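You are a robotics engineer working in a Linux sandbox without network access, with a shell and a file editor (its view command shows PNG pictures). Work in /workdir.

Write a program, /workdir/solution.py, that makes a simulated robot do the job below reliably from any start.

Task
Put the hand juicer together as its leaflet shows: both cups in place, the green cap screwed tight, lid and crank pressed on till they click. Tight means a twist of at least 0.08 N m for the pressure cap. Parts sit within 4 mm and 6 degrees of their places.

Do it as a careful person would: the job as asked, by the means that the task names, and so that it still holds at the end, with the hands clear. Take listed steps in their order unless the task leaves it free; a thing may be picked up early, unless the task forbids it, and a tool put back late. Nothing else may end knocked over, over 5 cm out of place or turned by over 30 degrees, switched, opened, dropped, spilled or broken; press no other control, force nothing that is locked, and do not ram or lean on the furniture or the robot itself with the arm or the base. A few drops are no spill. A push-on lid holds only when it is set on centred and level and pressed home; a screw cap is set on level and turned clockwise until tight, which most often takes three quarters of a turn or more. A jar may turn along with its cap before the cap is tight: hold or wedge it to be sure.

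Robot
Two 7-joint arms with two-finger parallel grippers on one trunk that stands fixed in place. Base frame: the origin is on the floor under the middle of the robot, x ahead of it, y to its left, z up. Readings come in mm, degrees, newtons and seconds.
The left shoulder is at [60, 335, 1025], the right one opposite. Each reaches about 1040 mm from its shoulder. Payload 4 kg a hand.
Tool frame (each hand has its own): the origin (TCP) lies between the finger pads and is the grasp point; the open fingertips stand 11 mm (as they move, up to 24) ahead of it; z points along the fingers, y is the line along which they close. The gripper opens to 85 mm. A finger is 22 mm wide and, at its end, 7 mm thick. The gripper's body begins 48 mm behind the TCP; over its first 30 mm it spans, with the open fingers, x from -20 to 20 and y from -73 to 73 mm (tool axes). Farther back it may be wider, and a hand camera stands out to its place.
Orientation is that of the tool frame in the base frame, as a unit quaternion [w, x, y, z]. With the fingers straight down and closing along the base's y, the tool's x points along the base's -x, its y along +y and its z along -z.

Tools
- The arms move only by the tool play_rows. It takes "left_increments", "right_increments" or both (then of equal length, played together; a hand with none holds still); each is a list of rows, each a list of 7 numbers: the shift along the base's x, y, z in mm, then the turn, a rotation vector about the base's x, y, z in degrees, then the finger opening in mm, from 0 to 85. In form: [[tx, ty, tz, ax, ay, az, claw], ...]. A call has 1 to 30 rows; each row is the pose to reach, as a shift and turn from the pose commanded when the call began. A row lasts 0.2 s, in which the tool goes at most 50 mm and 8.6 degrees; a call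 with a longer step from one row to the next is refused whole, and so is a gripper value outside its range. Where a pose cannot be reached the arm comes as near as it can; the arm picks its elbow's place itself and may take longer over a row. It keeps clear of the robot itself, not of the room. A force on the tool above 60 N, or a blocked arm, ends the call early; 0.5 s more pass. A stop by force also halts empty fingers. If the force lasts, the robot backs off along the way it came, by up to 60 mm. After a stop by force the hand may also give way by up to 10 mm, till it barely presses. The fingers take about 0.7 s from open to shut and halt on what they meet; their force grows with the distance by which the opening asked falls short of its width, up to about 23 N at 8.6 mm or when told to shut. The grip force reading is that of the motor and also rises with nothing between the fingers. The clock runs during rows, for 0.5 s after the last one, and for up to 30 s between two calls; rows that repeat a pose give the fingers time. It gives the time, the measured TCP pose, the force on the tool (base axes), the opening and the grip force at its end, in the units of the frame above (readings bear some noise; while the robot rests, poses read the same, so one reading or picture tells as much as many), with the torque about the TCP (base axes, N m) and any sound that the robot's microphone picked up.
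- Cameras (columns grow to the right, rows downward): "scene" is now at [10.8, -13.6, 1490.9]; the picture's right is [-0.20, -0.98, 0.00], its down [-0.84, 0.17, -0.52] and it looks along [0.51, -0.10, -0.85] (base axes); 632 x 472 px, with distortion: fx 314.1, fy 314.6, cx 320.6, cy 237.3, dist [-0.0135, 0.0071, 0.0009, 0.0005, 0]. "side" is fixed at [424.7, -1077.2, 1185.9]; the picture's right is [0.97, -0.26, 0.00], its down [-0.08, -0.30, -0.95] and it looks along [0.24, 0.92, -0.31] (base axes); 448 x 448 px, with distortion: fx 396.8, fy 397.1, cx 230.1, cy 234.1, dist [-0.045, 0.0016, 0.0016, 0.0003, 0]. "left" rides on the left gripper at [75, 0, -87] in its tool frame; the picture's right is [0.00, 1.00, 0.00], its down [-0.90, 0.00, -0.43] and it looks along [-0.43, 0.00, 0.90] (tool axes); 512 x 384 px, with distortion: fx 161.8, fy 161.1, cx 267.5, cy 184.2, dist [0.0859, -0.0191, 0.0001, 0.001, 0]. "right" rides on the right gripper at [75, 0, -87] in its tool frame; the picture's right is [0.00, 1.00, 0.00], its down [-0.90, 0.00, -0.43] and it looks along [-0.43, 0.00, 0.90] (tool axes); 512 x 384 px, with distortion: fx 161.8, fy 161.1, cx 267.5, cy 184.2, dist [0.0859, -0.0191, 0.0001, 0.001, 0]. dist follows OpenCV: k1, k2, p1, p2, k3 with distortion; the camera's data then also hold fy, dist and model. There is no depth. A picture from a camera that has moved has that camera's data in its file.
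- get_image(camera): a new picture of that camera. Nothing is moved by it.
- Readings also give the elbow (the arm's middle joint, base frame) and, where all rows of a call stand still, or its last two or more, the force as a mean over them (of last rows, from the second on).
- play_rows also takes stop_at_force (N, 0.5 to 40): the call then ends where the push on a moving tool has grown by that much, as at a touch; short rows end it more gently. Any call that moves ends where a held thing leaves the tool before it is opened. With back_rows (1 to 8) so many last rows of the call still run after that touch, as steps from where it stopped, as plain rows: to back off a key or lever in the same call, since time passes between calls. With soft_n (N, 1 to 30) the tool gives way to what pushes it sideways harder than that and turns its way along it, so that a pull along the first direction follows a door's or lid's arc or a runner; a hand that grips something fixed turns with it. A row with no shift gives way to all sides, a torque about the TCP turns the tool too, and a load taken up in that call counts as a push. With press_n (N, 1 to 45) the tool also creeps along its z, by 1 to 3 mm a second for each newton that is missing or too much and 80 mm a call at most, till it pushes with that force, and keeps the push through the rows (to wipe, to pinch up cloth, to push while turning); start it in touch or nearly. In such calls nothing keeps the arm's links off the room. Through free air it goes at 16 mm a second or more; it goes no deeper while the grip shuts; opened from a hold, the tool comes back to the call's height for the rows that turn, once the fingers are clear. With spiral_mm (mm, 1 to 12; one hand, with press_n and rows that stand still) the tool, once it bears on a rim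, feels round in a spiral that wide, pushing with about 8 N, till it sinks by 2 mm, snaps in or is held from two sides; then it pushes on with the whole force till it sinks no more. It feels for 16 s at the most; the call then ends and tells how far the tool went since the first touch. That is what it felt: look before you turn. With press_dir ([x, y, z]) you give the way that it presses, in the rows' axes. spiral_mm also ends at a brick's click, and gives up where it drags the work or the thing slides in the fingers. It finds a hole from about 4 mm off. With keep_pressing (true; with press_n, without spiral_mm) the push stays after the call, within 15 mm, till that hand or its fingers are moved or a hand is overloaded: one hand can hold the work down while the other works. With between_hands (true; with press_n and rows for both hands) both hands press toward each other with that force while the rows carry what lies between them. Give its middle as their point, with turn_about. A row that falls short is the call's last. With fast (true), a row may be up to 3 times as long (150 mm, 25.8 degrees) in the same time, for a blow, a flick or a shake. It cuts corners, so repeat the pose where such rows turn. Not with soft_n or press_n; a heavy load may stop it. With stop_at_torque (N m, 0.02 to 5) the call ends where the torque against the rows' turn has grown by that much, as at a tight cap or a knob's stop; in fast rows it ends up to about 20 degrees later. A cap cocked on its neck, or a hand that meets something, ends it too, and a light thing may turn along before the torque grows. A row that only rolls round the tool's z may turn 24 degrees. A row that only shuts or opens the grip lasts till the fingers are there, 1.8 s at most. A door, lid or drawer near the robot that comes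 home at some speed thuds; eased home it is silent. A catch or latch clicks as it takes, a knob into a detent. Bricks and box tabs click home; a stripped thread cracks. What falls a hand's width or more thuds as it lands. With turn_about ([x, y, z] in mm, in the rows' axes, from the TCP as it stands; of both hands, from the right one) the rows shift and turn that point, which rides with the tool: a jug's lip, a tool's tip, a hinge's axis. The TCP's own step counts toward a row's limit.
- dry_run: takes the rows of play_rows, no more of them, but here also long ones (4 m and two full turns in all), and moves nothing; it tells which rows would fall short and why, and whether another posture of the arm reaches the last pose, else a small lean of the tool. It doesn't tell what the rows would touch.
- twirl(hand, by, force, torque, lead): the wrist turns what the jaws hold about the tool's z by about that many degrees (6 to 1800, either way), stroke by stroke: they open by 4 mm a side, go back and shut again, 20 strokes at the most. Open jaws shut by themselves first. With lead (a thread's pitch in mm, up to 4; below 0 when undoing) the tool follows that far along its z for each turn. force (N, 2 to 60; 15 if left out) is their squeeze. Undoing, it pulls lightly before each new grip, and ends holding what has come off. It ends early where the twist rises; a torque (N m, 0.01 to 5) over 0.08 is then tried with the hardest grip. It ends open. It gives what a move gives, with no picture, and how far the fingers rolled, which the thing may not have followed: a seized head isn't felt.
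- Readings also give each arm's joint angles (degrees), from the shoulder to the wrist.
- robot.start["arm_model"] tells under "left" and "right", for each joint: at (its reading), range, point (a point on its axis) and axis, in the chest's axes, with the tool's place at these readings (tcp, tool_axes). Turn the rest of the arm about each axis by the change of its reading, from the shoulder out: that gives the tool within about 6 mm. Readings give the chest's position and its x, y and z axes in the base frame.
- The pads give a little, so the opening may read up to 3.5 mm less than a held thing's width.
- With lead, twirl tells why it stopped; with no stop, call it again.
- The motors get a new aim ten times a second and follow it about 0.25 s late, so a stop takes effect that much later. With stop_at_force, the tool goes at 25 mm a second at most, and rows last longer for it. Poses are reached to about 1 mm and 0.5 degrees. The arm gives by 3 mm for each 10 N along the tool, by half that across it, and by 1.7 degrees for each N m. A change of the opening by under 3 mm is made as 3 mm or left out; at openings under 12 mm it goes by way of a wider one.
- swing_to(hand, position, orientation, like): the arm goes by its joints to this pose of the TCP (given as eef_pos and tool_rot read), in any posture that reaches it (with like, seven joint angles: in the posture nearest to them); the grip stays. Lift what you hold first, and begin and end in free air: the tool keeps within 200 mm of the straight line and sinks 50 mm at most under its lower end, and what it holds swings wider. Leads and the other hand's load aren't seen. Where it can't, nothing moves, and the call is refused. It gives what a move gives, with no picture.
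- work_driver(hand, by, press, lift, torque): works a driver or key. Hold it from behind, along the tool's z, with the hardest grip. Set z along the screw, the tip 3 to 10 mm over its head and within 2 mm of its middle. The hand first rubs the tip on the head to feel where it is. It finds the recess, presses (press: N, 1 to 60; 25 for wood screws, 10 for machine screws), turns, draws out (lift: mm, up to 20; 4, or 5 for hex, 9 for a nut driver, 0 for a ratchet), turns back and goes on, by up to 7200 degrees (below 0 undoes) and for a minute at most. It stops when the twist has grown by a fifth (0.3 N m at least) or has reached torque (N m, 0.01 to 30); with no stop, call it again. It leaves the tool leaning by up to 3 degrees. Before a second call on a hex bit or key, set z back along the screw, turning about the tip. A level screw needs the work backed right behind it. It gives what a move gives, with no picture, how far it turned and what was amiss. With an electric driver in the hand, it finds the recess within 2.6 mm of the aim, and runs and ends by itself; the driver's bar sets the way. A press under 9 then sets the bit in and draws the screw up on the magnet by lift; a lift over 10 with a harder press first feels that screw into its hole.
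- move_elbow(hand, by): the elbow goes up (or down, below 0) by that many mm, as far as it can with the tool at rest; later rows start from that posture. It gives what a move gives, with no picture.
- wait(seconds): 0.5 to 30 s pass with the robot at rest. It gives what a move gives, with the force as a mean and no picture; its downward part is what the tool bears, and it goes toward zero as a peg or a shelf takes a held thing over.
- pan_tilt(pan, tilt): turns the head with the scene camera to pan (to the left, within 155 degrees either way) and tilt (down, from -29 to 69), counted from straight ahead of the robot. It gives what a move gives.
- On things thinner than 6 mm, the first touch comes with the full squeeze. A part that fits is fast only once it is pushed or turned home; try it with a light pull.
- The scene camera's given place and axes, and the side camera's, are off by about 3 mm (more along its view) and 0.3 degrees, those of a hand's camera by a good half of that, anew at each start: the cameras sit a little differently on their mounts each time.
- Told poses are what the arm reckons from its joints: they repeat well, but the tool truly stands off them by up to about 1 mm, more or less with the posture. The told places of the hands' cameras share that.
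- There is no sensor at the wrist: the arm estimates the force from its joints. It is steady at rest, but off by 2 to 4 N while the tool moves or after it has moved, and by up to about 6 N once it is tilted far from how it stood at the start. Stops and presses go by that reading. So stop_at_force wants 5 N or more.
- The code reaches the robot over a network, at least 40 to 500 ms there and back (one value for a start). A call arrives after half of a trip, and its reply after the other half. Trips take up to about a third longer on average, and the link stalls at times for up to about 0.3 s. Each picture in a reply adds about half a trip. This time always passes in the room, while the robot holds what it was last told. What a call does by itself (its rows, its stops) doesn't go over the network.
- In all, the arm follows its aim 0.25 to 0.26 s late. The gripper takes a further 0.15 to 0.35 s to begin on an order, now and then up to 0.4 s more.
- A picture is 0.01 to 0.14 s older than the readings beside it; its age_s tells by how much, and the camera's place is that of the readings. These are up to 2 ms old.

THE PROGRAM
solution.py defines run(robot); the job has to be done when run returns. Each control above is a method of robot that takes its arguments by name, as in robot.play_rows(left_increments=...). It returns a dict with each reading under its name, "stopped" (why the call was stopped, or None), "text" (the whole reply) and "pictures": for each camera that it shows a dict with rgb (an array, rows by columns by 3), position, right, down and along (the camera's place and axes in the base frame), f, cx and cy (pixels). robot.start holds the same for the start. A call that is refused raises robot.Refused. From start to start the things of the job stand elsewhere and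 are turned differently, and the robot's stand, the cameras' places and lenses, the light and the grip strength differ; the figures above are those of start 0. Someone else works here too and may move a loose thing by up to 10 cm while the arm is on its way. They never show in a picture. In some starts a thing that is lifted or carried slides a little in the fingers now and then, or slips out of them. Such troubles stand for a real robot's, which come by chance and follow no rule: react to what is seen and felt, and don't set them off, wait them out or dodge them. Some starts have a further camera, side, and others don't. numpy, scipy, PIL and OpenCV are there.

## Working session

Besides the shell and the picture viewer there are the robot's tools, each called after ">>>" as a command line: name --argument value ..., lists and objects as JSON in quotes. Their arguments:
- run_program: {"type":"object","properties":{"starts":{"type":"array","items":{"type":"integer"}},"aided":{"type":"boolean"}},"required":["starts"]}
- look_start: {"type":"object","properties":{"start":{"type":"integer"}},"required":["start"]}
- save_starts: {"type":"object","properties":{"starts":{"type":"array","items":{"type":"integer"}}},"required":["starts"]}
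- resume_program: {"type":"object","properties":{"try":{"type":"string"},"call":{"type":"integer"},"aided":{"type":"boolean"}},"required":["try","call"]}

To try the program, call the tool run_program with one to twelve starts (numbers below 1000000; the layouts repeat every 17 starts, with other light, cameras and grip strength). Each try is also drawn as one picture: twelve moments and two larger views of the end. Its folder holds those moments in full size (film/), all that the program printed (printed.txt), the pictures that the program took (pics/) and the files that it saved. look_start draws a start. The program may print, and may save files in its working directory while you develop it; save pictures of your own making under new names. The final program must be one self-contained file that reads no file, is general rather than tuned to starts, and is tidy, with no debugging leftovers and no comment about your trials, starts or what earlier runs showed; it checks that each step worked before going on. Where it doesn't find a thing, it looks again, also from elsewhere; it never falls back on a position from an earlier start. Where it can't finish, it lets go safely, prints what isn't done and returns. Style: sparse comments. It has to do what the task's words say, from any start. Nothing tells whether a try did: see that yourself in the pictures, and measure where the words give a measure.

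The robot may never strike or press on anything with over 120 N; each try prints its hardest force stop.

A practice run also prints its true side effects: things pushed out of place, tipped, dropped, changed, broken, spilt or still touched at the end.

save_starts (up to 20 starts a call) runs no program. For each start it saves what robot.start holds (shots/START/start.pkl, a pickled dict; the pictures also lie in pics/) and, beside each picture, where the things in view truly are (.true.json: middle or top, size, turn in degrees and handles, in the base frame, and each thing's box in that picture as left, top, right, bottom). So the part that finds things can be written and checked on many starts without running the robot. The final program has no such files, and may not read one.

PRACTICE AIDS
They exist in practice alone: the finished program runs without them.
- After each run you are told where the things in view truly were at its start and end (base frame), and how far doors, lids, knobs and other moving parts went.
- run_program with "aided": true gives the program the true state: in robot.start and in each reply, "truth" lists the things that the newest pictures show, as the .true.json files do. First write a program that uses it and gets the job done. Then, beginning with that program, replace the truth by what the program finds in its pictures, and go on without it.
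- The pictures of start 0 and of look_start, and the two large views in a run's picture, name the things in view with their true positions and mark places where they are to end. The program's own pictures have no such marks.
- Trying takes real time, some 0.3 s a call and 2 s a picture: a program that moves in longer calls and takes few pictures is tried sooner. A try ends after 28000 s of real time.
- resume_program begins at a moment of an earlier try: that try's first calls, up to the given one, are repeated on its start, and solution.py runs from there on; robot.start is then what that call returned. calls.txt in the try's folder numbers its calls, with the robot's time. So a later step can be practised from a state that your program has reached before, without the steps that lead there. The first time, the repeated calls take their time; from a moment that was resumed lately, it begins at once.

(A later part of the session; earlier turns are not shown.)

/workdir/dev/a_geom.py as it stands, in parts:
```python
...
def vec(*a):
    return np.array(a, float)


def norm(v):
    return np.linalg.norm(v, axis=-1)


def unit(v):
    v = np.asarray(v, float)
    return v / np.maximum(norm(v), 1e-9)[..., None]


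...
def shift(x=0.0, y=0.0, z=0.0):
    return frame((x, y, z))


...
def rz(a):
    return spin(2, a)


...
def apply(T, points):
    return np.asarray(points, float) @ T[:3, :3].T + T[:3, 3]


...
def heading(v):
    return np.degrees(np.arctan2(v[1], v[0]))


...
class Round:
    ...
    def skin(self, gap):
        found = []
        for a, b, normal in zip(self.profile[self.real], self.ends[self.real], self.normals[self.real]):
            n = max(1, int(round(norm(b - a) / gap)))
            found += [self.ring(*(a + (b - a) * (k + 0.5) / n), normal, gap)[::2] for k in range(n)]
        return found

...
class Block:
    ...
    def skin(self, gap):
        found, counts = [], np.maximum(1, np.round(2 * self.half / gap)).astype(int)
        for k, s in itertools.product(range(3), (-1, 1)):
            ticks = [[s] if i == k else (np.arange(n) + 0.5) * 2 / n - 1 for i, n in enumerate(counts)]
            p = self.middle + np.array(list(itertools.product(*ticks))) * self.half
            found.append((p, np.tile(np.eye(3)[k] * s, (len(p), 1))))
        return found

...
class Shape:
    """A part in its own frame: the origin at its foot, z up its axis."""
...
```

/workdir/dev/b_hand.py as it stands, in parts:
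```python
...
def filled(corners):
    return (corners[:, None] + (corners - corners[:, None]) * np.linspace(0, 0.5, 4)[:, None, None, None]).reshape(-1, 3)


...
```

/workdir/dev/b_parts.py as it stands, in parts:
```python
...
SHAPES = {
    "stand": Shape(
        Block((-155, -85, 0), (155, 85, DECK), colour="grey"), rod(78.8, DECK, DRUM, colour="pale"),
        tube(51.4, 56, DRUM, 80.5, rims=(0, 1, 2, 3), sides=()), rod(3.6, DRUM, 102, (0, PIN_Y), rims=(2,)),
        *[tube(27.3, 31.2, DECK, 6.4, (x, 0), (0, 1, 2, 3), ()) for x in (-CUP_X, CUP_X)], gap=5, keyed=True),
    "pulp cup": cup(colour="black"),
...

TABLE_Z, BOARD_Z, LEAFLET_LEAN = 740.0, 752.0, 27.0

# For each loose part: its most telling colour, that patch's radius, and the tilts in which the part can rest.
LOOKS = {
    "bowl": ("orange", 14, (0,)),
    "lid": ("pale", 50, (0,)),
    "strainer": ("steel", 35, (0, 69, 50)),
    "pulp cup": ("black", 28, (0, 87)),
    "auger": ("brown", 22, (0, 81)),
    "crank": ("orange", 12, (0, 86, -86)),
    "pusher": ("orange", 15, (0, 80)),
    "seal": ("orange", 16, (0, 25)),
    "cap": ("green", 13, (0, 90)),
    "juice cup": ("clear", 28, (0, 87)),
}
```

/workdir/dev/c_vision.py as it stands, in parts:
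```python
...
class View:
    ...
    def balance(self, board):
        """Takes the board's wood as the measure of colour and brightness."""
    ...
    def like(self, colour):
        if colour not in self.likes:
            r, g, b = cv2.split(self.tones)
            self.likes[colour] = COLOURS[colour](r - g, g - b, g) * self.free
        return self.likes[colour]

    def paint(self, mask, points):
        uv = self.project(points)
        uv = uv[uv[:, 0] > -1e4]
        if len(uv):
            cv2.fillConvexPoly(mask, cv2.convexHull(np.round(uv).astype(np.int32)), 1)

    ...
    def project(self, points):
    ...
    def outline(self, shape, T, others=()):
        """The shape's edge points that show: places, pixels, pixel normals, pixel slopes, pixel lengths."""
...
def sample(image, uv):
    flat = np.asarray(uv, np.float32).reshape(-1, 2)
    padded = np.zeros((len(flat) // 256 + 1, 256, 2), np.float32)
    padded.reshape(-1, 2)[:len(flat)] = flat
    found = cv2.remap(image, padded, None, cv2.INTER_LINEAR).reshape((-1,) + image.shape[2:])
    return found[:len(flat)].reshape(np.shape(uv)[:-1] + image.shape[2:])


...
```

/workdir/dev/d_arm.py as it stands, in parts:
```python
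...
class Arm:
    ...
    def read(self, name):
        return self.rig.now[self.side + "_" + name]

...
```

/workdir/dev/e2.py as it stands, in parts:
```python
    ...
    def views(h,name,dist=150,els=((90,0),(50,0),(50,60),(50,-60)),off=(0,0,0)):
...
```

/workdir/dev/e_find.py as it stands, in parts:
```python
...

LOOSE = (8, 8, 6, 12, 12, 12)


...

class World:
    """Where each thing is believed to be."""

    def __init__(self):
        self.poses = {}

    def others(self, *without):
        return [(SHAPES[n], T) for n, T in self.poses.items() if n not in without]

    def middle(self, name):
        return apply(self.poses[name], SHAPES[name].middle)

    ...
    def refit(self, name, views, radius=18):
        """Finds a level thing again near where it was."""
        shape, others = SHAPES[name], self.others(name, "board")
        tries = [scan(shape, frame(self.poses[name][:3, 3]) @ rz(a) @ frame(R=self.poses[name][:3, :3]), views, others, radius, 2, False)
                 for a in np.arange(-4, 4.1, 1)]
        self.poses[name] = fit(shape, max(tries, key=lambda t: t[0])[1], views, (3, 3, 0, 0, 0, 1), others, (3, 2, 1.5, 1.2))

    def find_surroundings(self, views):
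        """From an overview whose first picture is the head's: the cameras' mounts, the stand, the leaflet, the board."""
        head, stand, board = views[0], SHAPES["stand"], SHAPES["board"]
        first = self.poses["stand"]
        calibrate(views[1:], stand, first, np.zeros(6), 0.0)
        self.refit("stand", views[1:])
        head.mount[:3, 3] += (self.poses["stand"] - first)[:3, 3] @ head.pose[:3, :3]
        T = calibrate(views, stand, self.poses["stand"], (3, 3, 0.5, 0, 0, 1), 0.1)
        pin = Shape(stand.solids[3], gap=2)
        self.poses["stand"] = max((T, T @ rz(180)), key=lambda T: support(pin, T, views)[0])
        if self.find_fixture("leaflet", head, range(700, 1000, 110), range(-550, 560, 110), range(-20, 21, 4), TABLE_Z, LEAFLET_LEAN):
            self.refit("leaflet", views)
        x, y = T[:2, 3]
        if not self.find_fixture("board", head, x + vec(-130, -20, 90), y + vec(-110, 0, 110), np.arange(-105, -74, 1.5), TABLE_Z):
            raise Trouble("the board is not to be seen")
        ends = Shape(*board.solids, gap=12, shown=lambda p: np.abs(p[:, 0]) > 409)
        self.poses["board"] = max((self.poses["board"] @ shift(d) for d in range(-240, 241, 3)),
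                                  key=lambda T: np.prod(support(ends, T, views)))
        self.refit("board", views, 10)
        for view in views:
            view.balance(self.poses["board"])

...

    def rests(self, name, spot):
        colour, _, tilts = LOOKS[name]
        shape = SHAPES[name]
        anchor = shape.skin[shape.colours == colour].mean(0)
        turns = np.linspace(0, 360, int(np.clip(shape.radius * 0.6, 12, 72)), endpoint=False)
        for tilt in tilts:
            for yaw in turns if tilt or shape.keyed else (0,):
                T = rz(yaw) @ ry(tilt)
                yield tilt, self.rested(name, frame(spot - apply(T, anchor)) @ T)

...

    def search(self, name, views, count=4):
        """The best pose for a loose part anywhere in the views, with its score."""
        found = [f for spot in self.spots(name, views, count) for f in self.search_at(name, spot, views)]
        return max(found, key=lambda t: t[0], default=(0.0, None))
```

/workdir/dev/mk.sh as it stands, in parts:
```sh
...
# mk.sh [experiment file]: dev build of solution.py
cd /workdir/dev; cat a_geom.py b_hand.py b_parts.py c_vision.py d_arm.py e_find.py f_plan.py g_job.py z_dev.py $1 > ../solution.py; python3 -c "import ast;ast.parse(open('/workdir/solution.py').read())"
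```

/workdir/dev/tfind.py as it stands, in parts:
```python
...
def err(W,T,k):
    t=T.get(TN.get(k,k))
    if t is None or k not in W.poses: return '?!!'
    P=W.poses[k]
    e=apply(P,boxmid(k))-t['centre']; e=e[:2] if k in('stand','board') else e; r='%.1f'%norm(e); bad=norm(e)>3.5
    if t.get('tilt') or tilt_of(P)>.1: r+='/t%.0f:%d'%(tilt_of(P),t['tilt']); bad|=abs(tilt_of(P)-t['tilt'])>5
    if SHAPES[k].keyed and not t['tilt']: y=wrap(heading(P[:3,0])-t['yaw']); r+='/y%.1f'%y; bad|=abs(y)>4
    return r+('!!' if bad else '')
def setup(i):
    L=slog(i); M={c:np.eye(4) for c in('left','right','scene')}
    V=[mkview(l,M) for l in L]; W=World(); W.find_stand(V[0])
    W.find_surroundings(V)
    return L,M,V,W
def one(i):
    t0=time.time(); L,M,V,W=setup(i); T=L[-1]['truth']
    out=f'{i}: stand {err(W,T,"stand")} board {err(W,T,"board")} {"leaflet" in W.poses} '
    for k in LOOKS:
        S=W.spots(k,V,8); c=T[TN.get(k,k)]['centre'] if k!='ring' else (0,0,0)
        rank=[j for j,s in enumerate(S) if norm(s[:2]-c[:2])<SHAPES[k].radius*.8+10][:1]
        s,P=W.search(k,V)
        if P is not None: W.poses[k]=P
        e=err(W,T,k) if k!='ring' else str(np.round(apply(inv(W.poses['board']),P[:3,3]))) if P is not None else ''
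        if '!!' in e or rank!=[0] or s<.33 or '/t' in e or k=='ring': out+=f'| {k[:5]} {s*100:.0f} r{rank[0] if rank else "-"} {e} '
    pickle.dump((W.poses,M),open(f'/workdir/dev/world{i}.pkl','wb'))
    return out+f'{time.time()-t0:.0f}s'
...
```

View /workdir/pics/s.png

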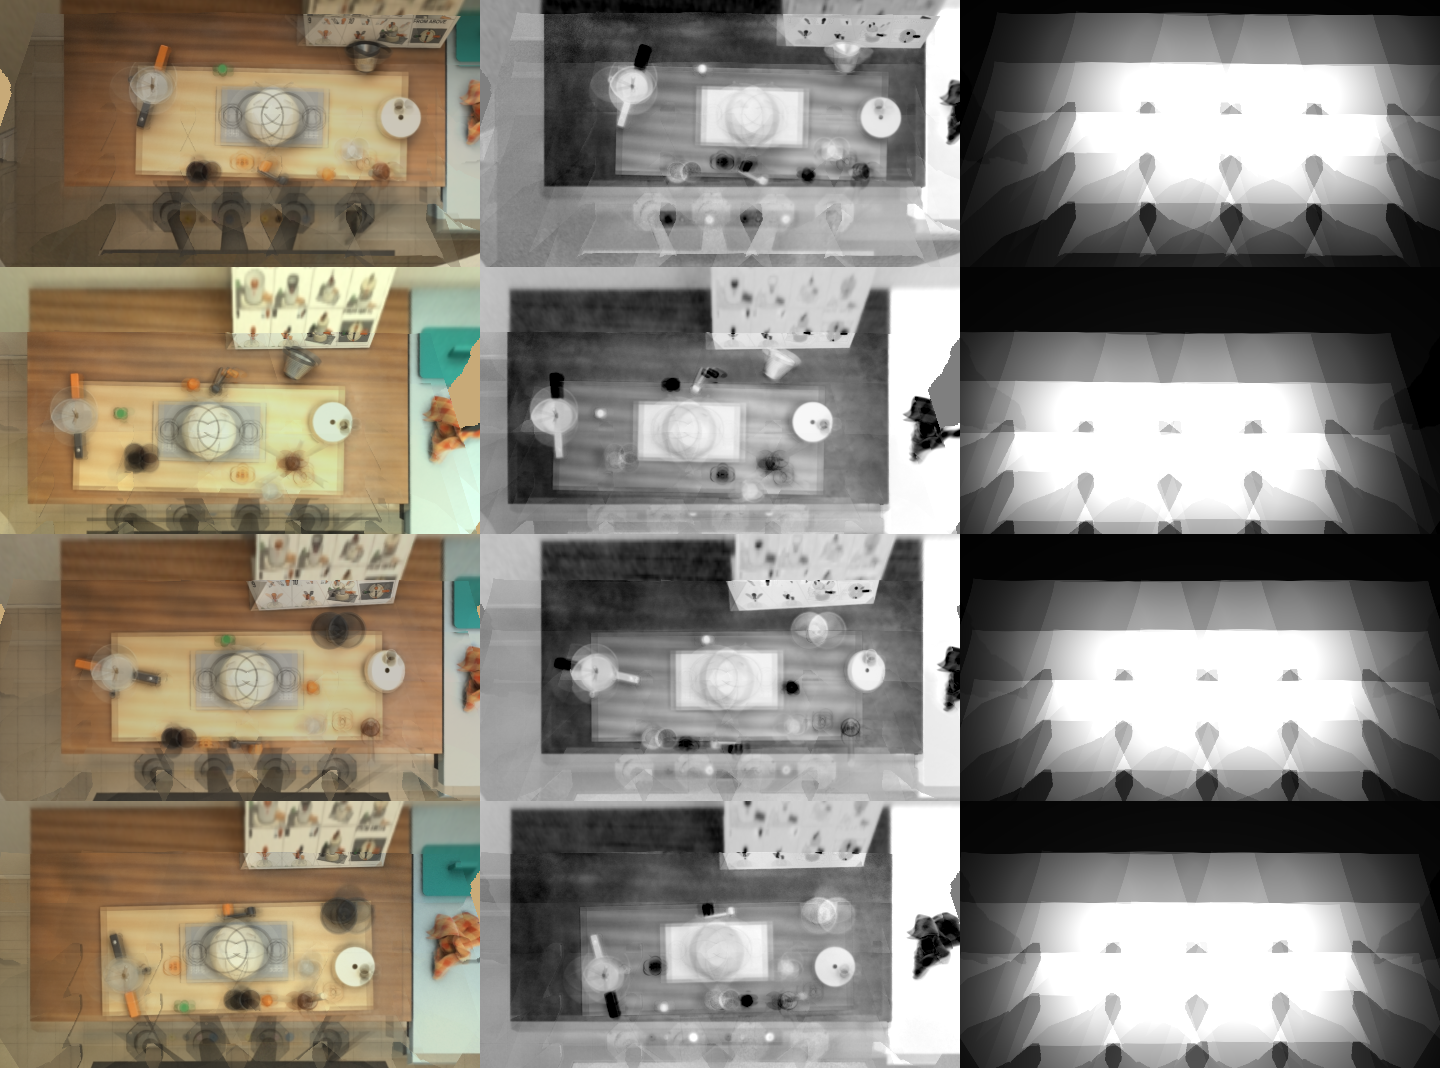

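```bash
cd /workdir/dev; python3 - <<'E'
s=open('e_find.py').read()
old=s[s.index("        x, y = T[:2, 3]\n"):s.index("    def rests")]
new='''        self.find_board(views)
        for view in views:
            view.balance(self.poses["board"])
        self.find_table(views)

    def find_board(self, views):
        grid, found, seen = mosaic(views, BOARD_Z, lambda v: (v.tones[..., 1], v.free))
        offsets, tries = np.mgrid[-55:56, -115:116, 0:1][..., 0].transpose(1, 2, 0) * CELL, []
        for yaw in np.arange(-110, -70, 1.0):
            edge = (np.abs(apply(rz(-yaw), offsets)[..., :2]) - (410, 165)).max(-1)
            contrast = cv2.filter2D(found / (seen + 1e-3), -1, -np.sign(edge) * (np.abs(edge) < 12))
            contrast[norm(grid - self.poses["stand"][:3, 3]) > 260] = -np.inf
            tries.append((contrast.max(), shift(*grid.reshape(-1, 3)[contrast.argmax(), :2], TABLE_Z) @ rz(yaw)))
        self.poses["board"] = max(tries, key=lambda t: t[0])[1]
        self.refit("board", views, 8)

    def find_table(self, views):
        grid, found, seen = mosaic(views, TABLE_Z, lambda v: (v.tones[..., 0] - v.tones[..., 2], v.free))
        wood = np.uint8((found / (seen + 1e-3) > -0.1) & (seen > 0.02))
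        wood = cv2.morphologyEx(wood, cv2.MORPH_OPEN, np.ones((3, 3), np.uint8))
        corners = apply(self.poses["board"], SHAPES["board"].hull)[:, :2]
        low, high = corners.min(0), corners.max(0)
        for k in (0, 1):
            ticks = grid[:, 0, 0] if k == 0 else grid[0, :, 1]
            across = (grid[..., 1 - k] > low[1 - k]) & (grid[..., 1 - k] < high[1 - k])
            beyond = ticks[(wood * across).sum(1 - k) < 0.3 * across.sum(1 - k)]
            low[k] = beyond[beyond < low[k]].max(initial=ticks[0]) + CELL / 2
            high[k] = beyond[beyond > high[k]].min(initial=ticks[-1]) - CELL / 2
        self.table = Block((*low, TABLE_Z), (*high, TABLE_Z + 1))

    def unexplained(self, view, name):
        """The pixels in which the table shows or would show, but for things that are not yet accounted for."""
        table, taken = np.zeros((2,) + view.free.shape, np.uint8)
        view.paint(table, self.table.skin(25)[-1][0])
        for other, T in self.others(name, "board"):
            for corners in other.corners:
                view.paint(taken, apply(T, filled(corners) if len(corners) == 8 else corners))
        return view.free * table * (1 - cv2.dilate(taken, np.ones((5, 5), np.uint8)))

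    def spots(self, name, views, count):
        """Places where the part's colour stands out all round and no known thing accounts for it."""
        colour, radius, _ = LOOKS[name]
        shape = SHAPES[name]
        height = BOARD_Z + 0.8 * shape.skin[shape.colours == colour, 2].mean()
        grid, found, seen = mosaic(views, height, lambda v: (v.like(colour), self.unexplained(v, name)))
        usual = np.percentile(found[seen > 0.1] / seen[seen > 0.1], 25) if (seen > 0.1).any() else 0
        found, seen = (cv2.GaussianBlur(x, (0, 0), 0.5 * radius / CELL) for x in (found, seen))
        level, reach = (found + 0.2 * usual) / (seen + 0.2), (1.6 * radius + 10) / CELL
        around = [np.roll(level, np.round(reach * vec(np.cos(a), np.sin(a))).astype(int), (0, 1)) for a in np.arange(8) * np.pi / 4]
        peaks = level - np.sort(around, 0)[-3]
        peaks[peaks < cv2.dilate(peaks, np.ones((11, 11), np.uint8))] = 0
        order = np.argsort(-peaks.ravel())[:count]
        return [grid.reshape(-1, 3)[i] for i in order if peaks.ravel()[i] > max(0.01, 0.2 * peaks.max())]

'''
s=s.replace(old,new)
s=s.replace('''LOOSE = (8, 8, 6, 12, 12, 12)
''','''LOOSE, CELL = (8, 8, 6, 12, 12, 12), 4.0
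''')
s=s.replace('''class World:''','''def mosaic(views, height, layers):
    """A map at that height: its cells' places, and the weighted sums of the values and masks that layers gives."""
    grid = np.mgrid[150:1100:CELL, -760:760:CELL, height:height + 0.5][..., 0].transpose(1, 2, 0)
    found, seen = np.zeros((2,) + grid.shape[:2])
    for view in views:
        (values, mask), uv = layers(view), view.project(grid)
        weight = np.minimum(1, (2 * view.focal[0] / norm(grid - view.eye)) ** 2) * unit(view.eye - grid)[..., 2] ** 2
        found += sample(values * mask, uv) * weight
        seen += sample(mask, uv) * weight
    return grid, found, seen


class World:''')
s=s.replace("        self.poses = {}\n","        self.poses, self.table = {}, None\n")
s=s.replace("def search(self, name, views, count=4)","def search(self, name, views, count=5)")
open('e_find.py','w').write(s)
s=open('b_parts.py').read()
old=s[s.index('LOOKS = {'):]
new='''LOOKS = {
    "bowl": ("orange", 14, (0,)),
    "lid": ("pale", 50, (0,)),
    "strainer": ("steel", 35, (0, 69, 50)),
    "pulp cup": ("black", 28, (0, 87)),
    "auger": ("brown", 22, (0, 81)),
    "seal": ("orange", 16, (0, 25)),
    "pusher": ("orange", 15, (0, 80)),
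    "crank": ("orange", 12, (0, 86, -86)),
    "cap": ("green", 13, (0, 90)),
    "juice cup": ("clear", 28, (0, 87)),
}
'''
s=s.replace(old,new)
open('b_parts.py','w').write(s)
s=open('tfind.py').read()
s=s.replace('''{"leaflet" in W.poses} \'''','''{"leaflet" in W.poses} {np.round(np.r_[W.table.middle-W.table.half,2*W.table.half])[[0,1,3,4]]}\'''')
s=s.replace("or rank!=[0] or s<.33 or '/t' in e","or not rank or rank[0]>2 or s<.33")
open('tfind.py','w').write(s)
E
time python3 tfind.py
```

```text
0: stand 1.3/y-0.5 board 179.4!! True [ 380. -706.  716. 1436.]| lid 64 r4 0.9/y-0.2 | juice 24 r- 334.5/t81:0!! 25s
1: stand 0.2/y0.4 board 212.6!! True [ 364. -710.  732. 1464.]| lid 68 r3 1.0/y-0.3 | strai 15 r0 9.6/t61:71!! | auger 32 r0 11.9!! | crank 31 r0 7.7/t86:85!! | juice 23 r- 324.6/t82:0!! 34s
2: stand 0.4/y-0.4 board 66.4!! True [ 224. -586.  868. 1320.]| bowl 32 r2 1.6/y-0.4 | strai 34 r0 6.7/t7:0!! | pushe 19 r0 12.1!! | juice 17 r6 401.0/t90:0!! 32s
3: stand 0.6/y-0.0 board 264.8!! True [ 236. -710.  752. 1464.]| bowl 37 r3 5.6/t4:0/y-0.2!! | lid 66 r4 1.3/t12:13 34s
4: stand 1.1/y-0.2 board 40.5!! True [ 216. -534.  768. 1200.]| juice 26 r5 136.4/t93:0!! 25s
5: stand 0.2/y0.5 board 106.9!! True [ 428. -686.  668. 1440.]| auger 28 r1 14.0/t3:0!! 34s
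6: stand 0.8/y0.3 board 16.6!! True [ 264. -538.  724. 1204.]| auger 33 r0 14.6/t4:0!! 25s
7: stand 0.4/y0.2 board 21.5!! True [ 324. -686.  712. 1204.]| bowl 32 r0 4.8/t3:0/y0.1!! | crank 27 r0 3.8/t80:116!! 29s
8: stand 0.5/y-0.5 board 211.5!! True [ 304. -622.  736. 1376.]| bowl 35 r3 3.8/t2:0/y-0.2!! | auger 21 r0 11.9!! | pushe 22 r0 14.4/t0:0!! 31s
9: stand 0.5/y0.4 board 10.9!! True [ 312. -634.  784. 1388.]| bowl 30 r2 1.9/y0.3 | pulp  32 r- 819.3/t96:0!! 36s
10: stand 0.8/y0.4 board 21.2!! True [ 316. -638.  720. 1220.]| bowl 33 r- 1.1/y0.3 | juice 23 r7 848.8/t86:0!! 37s
11: stand 0.5/y0.5 board 20.6!! True [ 244. -634.  748. 1388.]| bowl 34 r- 1.6/y-0.4 30s
12: stand 1.5/y0.6 board 225.6!! True [ 356. -670.  740. 1424.]| bowl 31 r0 2.5/t1:0/y-0.4 | juice 23 r- 497.0/t87:0!! 34s
13: stand 0.7/y0.2 board 80.4!! True [ 280. -634.  772. 1388.]| juice 17 r6 163.4/t94:0!! 32s
14: stand 0.8/y0.3 board 33.6!! True [ 364. -394.  720.  960.]| auger 32 r0 8.8/t0:0!! | cap 26 r0 15.3/t88:90!! 36s
15: stand 0.7/y0.4 board 79.0!! True [ 332. -534.  700. 1288.]| auger 34 r0 9.0/t2:0!! 37s
16: stand 0.2/y-0.2 board 5.4!! True [ 344. -534.  740. 1276.]| juice 32 r- 320.6/t101:0!! 34s
real	4m39.578s
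user	9m2.668s
sys	0m1.059s
```

```bash
cd /workdir/dev; python3 - <<'E'
s=open('e_find.py').read()
old=s[s.index("        offsets, tries = np.mgrid"):s.index("            contrast[norm(")]
new='''        offsets, tries = np.mgrid[-85:86, -120:121, 0:1][..., 0].transpose(1, 2, 0) * CELL, []
        known = np.minimum(seen * 3, 1)
        for yaw in np.arange(-110, -70, 1.0):
            edge = (np.abs(apply(rz(-yaw), offsets)[..., :2]) - (410, 165)).max(-1)
            inside, outside = (cv2.filter2D(found / (seen + 1e-6) * known, -1, 1.0 * band) / (cv2.filter2D(known, -1, 1.0 * band) + 1e-6)
                               for band in (np.abs(edge + 7) < 7, np.abs(edge - 7) < 7))
            contrast = inside - outside
'''
s=s.replace(old,new)
open('e_find.py','w').write(s)
E
cat > t.py <<'E'
from tfind import *
def f(i):
    t=time.time(); L,M,V,W=setup(i); T=L[-1]['truth']; pickle.dump((W.poses,M,W.table.middle,W.table.half),open(f'/tmp/w{i}.pkl','wb'))
    return i,err(W,T,'board'),np.round(np.r_[W.table.middle-W.table.half,2*W.table.half])[[0,1,3,4]].tolist(),round(time.time()-t)
from multiprocessing import Pool
print(*Pool(2).map(f,range(17)),sep='\n')
E
python3 t.py
```

```text
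(0, '1.4', [432.0, -634.0, 664.0, 1384.0], 4)
(1, '1.0', [432.0, -634.0, 664.0, 1388.0], 4)
(2, '1.2', [380.0, -586.0, 712.0, 1212.0], 4)
(3, '1.5', [280.0, -634.0, 708.0, 1224.0], 4)
(4, '0.9', [280.0, -534.0, 704.0, 1200.0], 4)
(5, '1.1', [424.0, -686.0, 672.0, 1440.0], 4)
(6, '1.5', [280.0, -538.0, 712.0, 1248.0], 4)
(7, '0.7', [332.0, -686.0, 704.0, 1204.0], 4)
(8, '1.2', [332.0, -394.0, 704.0, 1060.0], 4)
(9, '0.6', [368.0, -634.0, 728.0, 1388.0], 4)
(10, '0.8', [332.0, -634.0, 704.0, 1248.0], 4)
(11, '0.8', [280.0, -634.0, 716.0, 1256.0], 4)
(12, '0.5', [432.0, -418.0, 664.0, 1172.0], 4)
(13, '1.9', [228.0, -634.0, 868.0, 1388.0], 4)
(14, '1.3', [380.0, -634.0, 704.0, 1204.0], 4)
(15, '0.6', [332.0, -534.0, 700.0, 1288.0], 4)
(16, '1.2', [380.0, -534.0, 704.0, 1288.0], 4)
```

```bash
cd /workdir/dev; python3 - <<'E'
s=open('e_find.py').read()
old=s[s.index("        self.find_board(views)\n"):s.index("    def unexplained")]
new='''        self.poses["board"] = self.find_slab(SHAPES["board"], views, lambda v: v.tones[..., 1], range(-110, -70))
        self.refit("board", views, 8)
        for view in views:
            view.balance(self.poses["board"])
        self.table = self.find_slab(TABLE, views, lambda v: np.clip(v.tones[..., 0] - v.tones[..., 2], -0.3, 0.3), range(-96, -83))

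    def find_slab(self, shape, views, measure, yaws):
        """The pose near the stand in which the measure drops most across the slab's outline."""
        grid, found, seen = mosaic(views, TABLE_Z + shape.middle[2], lambda v: (measure(v), v.free))
        offsets, tries = np.mgrid[-110:111, -165:166, 0:1][..., 0].transpose(1, 2, 0) * CELL, []
        known = np.minimum(seen * 3, 1)
        for yaw in yaws:
            edge = (np.abs(apply(rz(-yaw), offsets)) - shape.solids[0].half)[..., :2].max(-1)
            inside, outside = (cv2.filter2D(found / (seen + 1e-6) * known, -1, 1.0 * band) / (cv2.filter2D(known, -1, 1.0 * band) + 1e-6)
                               for band in (np.abs(edge + 7) < 7, np.abs(edge - 7) < 7))
            contrast = np.where(norm(grid - self.poses["stand"][:3, 3]) < 300, inside - outside, -np.inf)
            tries.append((contrast.max(), shift(*grid.reshape(-1, 3)[contrast.argmax(), :2], TABLE_Z) @ rz(yaw)))
        return max(tries, key=lambda t: t[0])[1]

'''
s=s.replace(old,new)
s=s.replace("view.paint(table, self.table.skin(25)[-1][0])","view.paint(table, apply(self.table, TABLE.skin))")
s=s.replace('head, stand, board = views[0], SHAPES["stand"], SHAPES["board"]','head, stand = views[0], SHAPES["stand"]')
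s=s.replace("np.mgrid[150:1100:CELL, -760:760:CELL,","np.mgrid[150:1200:CELL, -780:780:CELL,")
open('e_find.py','w').write(s)
s=open('b_parts.py').read()
s=s.replace('TABLE_Z, BOARD_Z, LEAFLET_LEAN','TABLE = Shape(Block((-600, -350, -1), (600, 350, 0)), gap=20)\n\nTABLE_Z, BOARD_Z, LEAFLET_LEAN',1)
s=s.replace('gap=10)\n\nTABLE =','gap=10)\nTABLE =')
open('b_parts.py','w').write(s)
s=open('tfind.py').read()
s=s.replace("{np.round(np.r_[W.table.middle-W.table.half,2*W.table.half])[[0,1,3,4]]}","{np.round(W.table[:2,3])} {heading(W.table[:3,0]):.0f}")
s=s.replace("pickle.dump((W.poses,M)","pickle.dump((W.poses,M,W.table)")
open('tfind.py','w').write(s)
E
time python3 tfind.py
```

```text
0: stand 1.3/y-0.5 board 1.4 True [786. -36.] -9039s
1: stand 0.2/y0.4 board 1.0 True [782. -36.] -90| bowl 34 r3 1.6/y-0.2 | strai 14 r0 10.2/t65:71!! | juice 23 r- 625.9/t89:0!! 47s
2: stand 0.4/y-0.4 board 1.2 True [734.  12.] -90| bowl 31 r2 1.6/y-0.4 38s
3: stand 0.6/y-0.0 board 1.5 True [634. -36.] -9039s
4: stand 1.1/y-0.2 board 0.9 True [634.  64.] -9039s
5: stand 0.2/y0.5 board 1.1 True [782. -84.] -9045s
6: stand 0.8/y0.3 board 1.5 True [634.  64.] -90| bowl 36 r3 1.2/y-0.3 34s
7: stand 0.4/y0.2 board 0.7 True [682. -84.] -90| bowl 33 r0 4.8/t3:0/y0.1!! 37s
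8: stand 0.5/y-0.5 board 1.2 True [686.  64.] -9038s
9: stand 0.5/y0.4 board 0.6 True [734. -36.] -90| bowl 31 r2 1.9/y0.3 | juice 40 r4 0.6 40s
10: stand 0.8/y0.4 board 0.8 True [686. -36.] -90| bowl 33 r- 1.1/y0.3 | juice 39 r3 0.7 43s
11: stand 0.5/y0.5 board 0.8 True [634. -36.] -90| bowl 34 r- 1.6/y-0.4 35s
12: stand 1.5/y0.6 board 0.5 True [786.  16.] -90| bowl 31 r0 2.1/y-0.4 40s
13: stand 0.7/y0.2 board 1.9 True [682. -32.] -9039s
14: stand 0.8/y0.3 board 1.3 True [734. -36.] -90| bowl 36 r4 2.0/y-0.6 46s
15: stand 0.7/y0.4 board 0.6 True [682.  64.] -9035s
16: stand 0.2/y-0.2 board 1.2 True [734.  64.] -9039s
real	5m55.362s
user	11m7.195s
sys	0m0.922s
```

```bash
cd /workdir; ls; wc -l dev/*.py; cat dev/mk.sh
```

```text
crop.py
dev
pics
runs
shots
solution.py
start0
  266 dev/a_geom.py
   53 dev/b_hand.py
   60 dev/b_parts.py
  253 dev/c_vision.py
  126 dev/d_arm.py
   22 dev/dims.py
   11 dev/e1.py
   23 dev/e2.py
   39 dev/e3.py
   26 dev/e4.py
  189 dev/e_find.py
  190 dev/f_plan.py
   30 dev/fing.py
   50 dev/fitdims.py
   41 dev/fitdims2.py
  224 dev/g_job.py
   46 dev/lib0.py
   12 dev/load.py
   10 dev/ov.py
   31 dev/rl.py
    9 dev/stats.py
   24 dev/stats2.py
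    6 dev/t.py
   31 dev/tfind.py
   25 dev/tplan.py
   16 dev/tshow.py
   30 dev/view.py
    7 dev/x1.py
    2 dev/x2.py
   51 dev/z_dev.py
 1903 total
#!/bin/bash
# mk.sh [experiment file]: dev build of solution.py
cd /workdir/dev; cat a_geom.py b_hand.py b_parts.py c_vision.py d_arm.py e_find.py f_plan.py g_job.py z_dev.py $1 > ../solution.py; python3 -c "import ast;ast.parse(open('/workdir/solution.py').read())"
```

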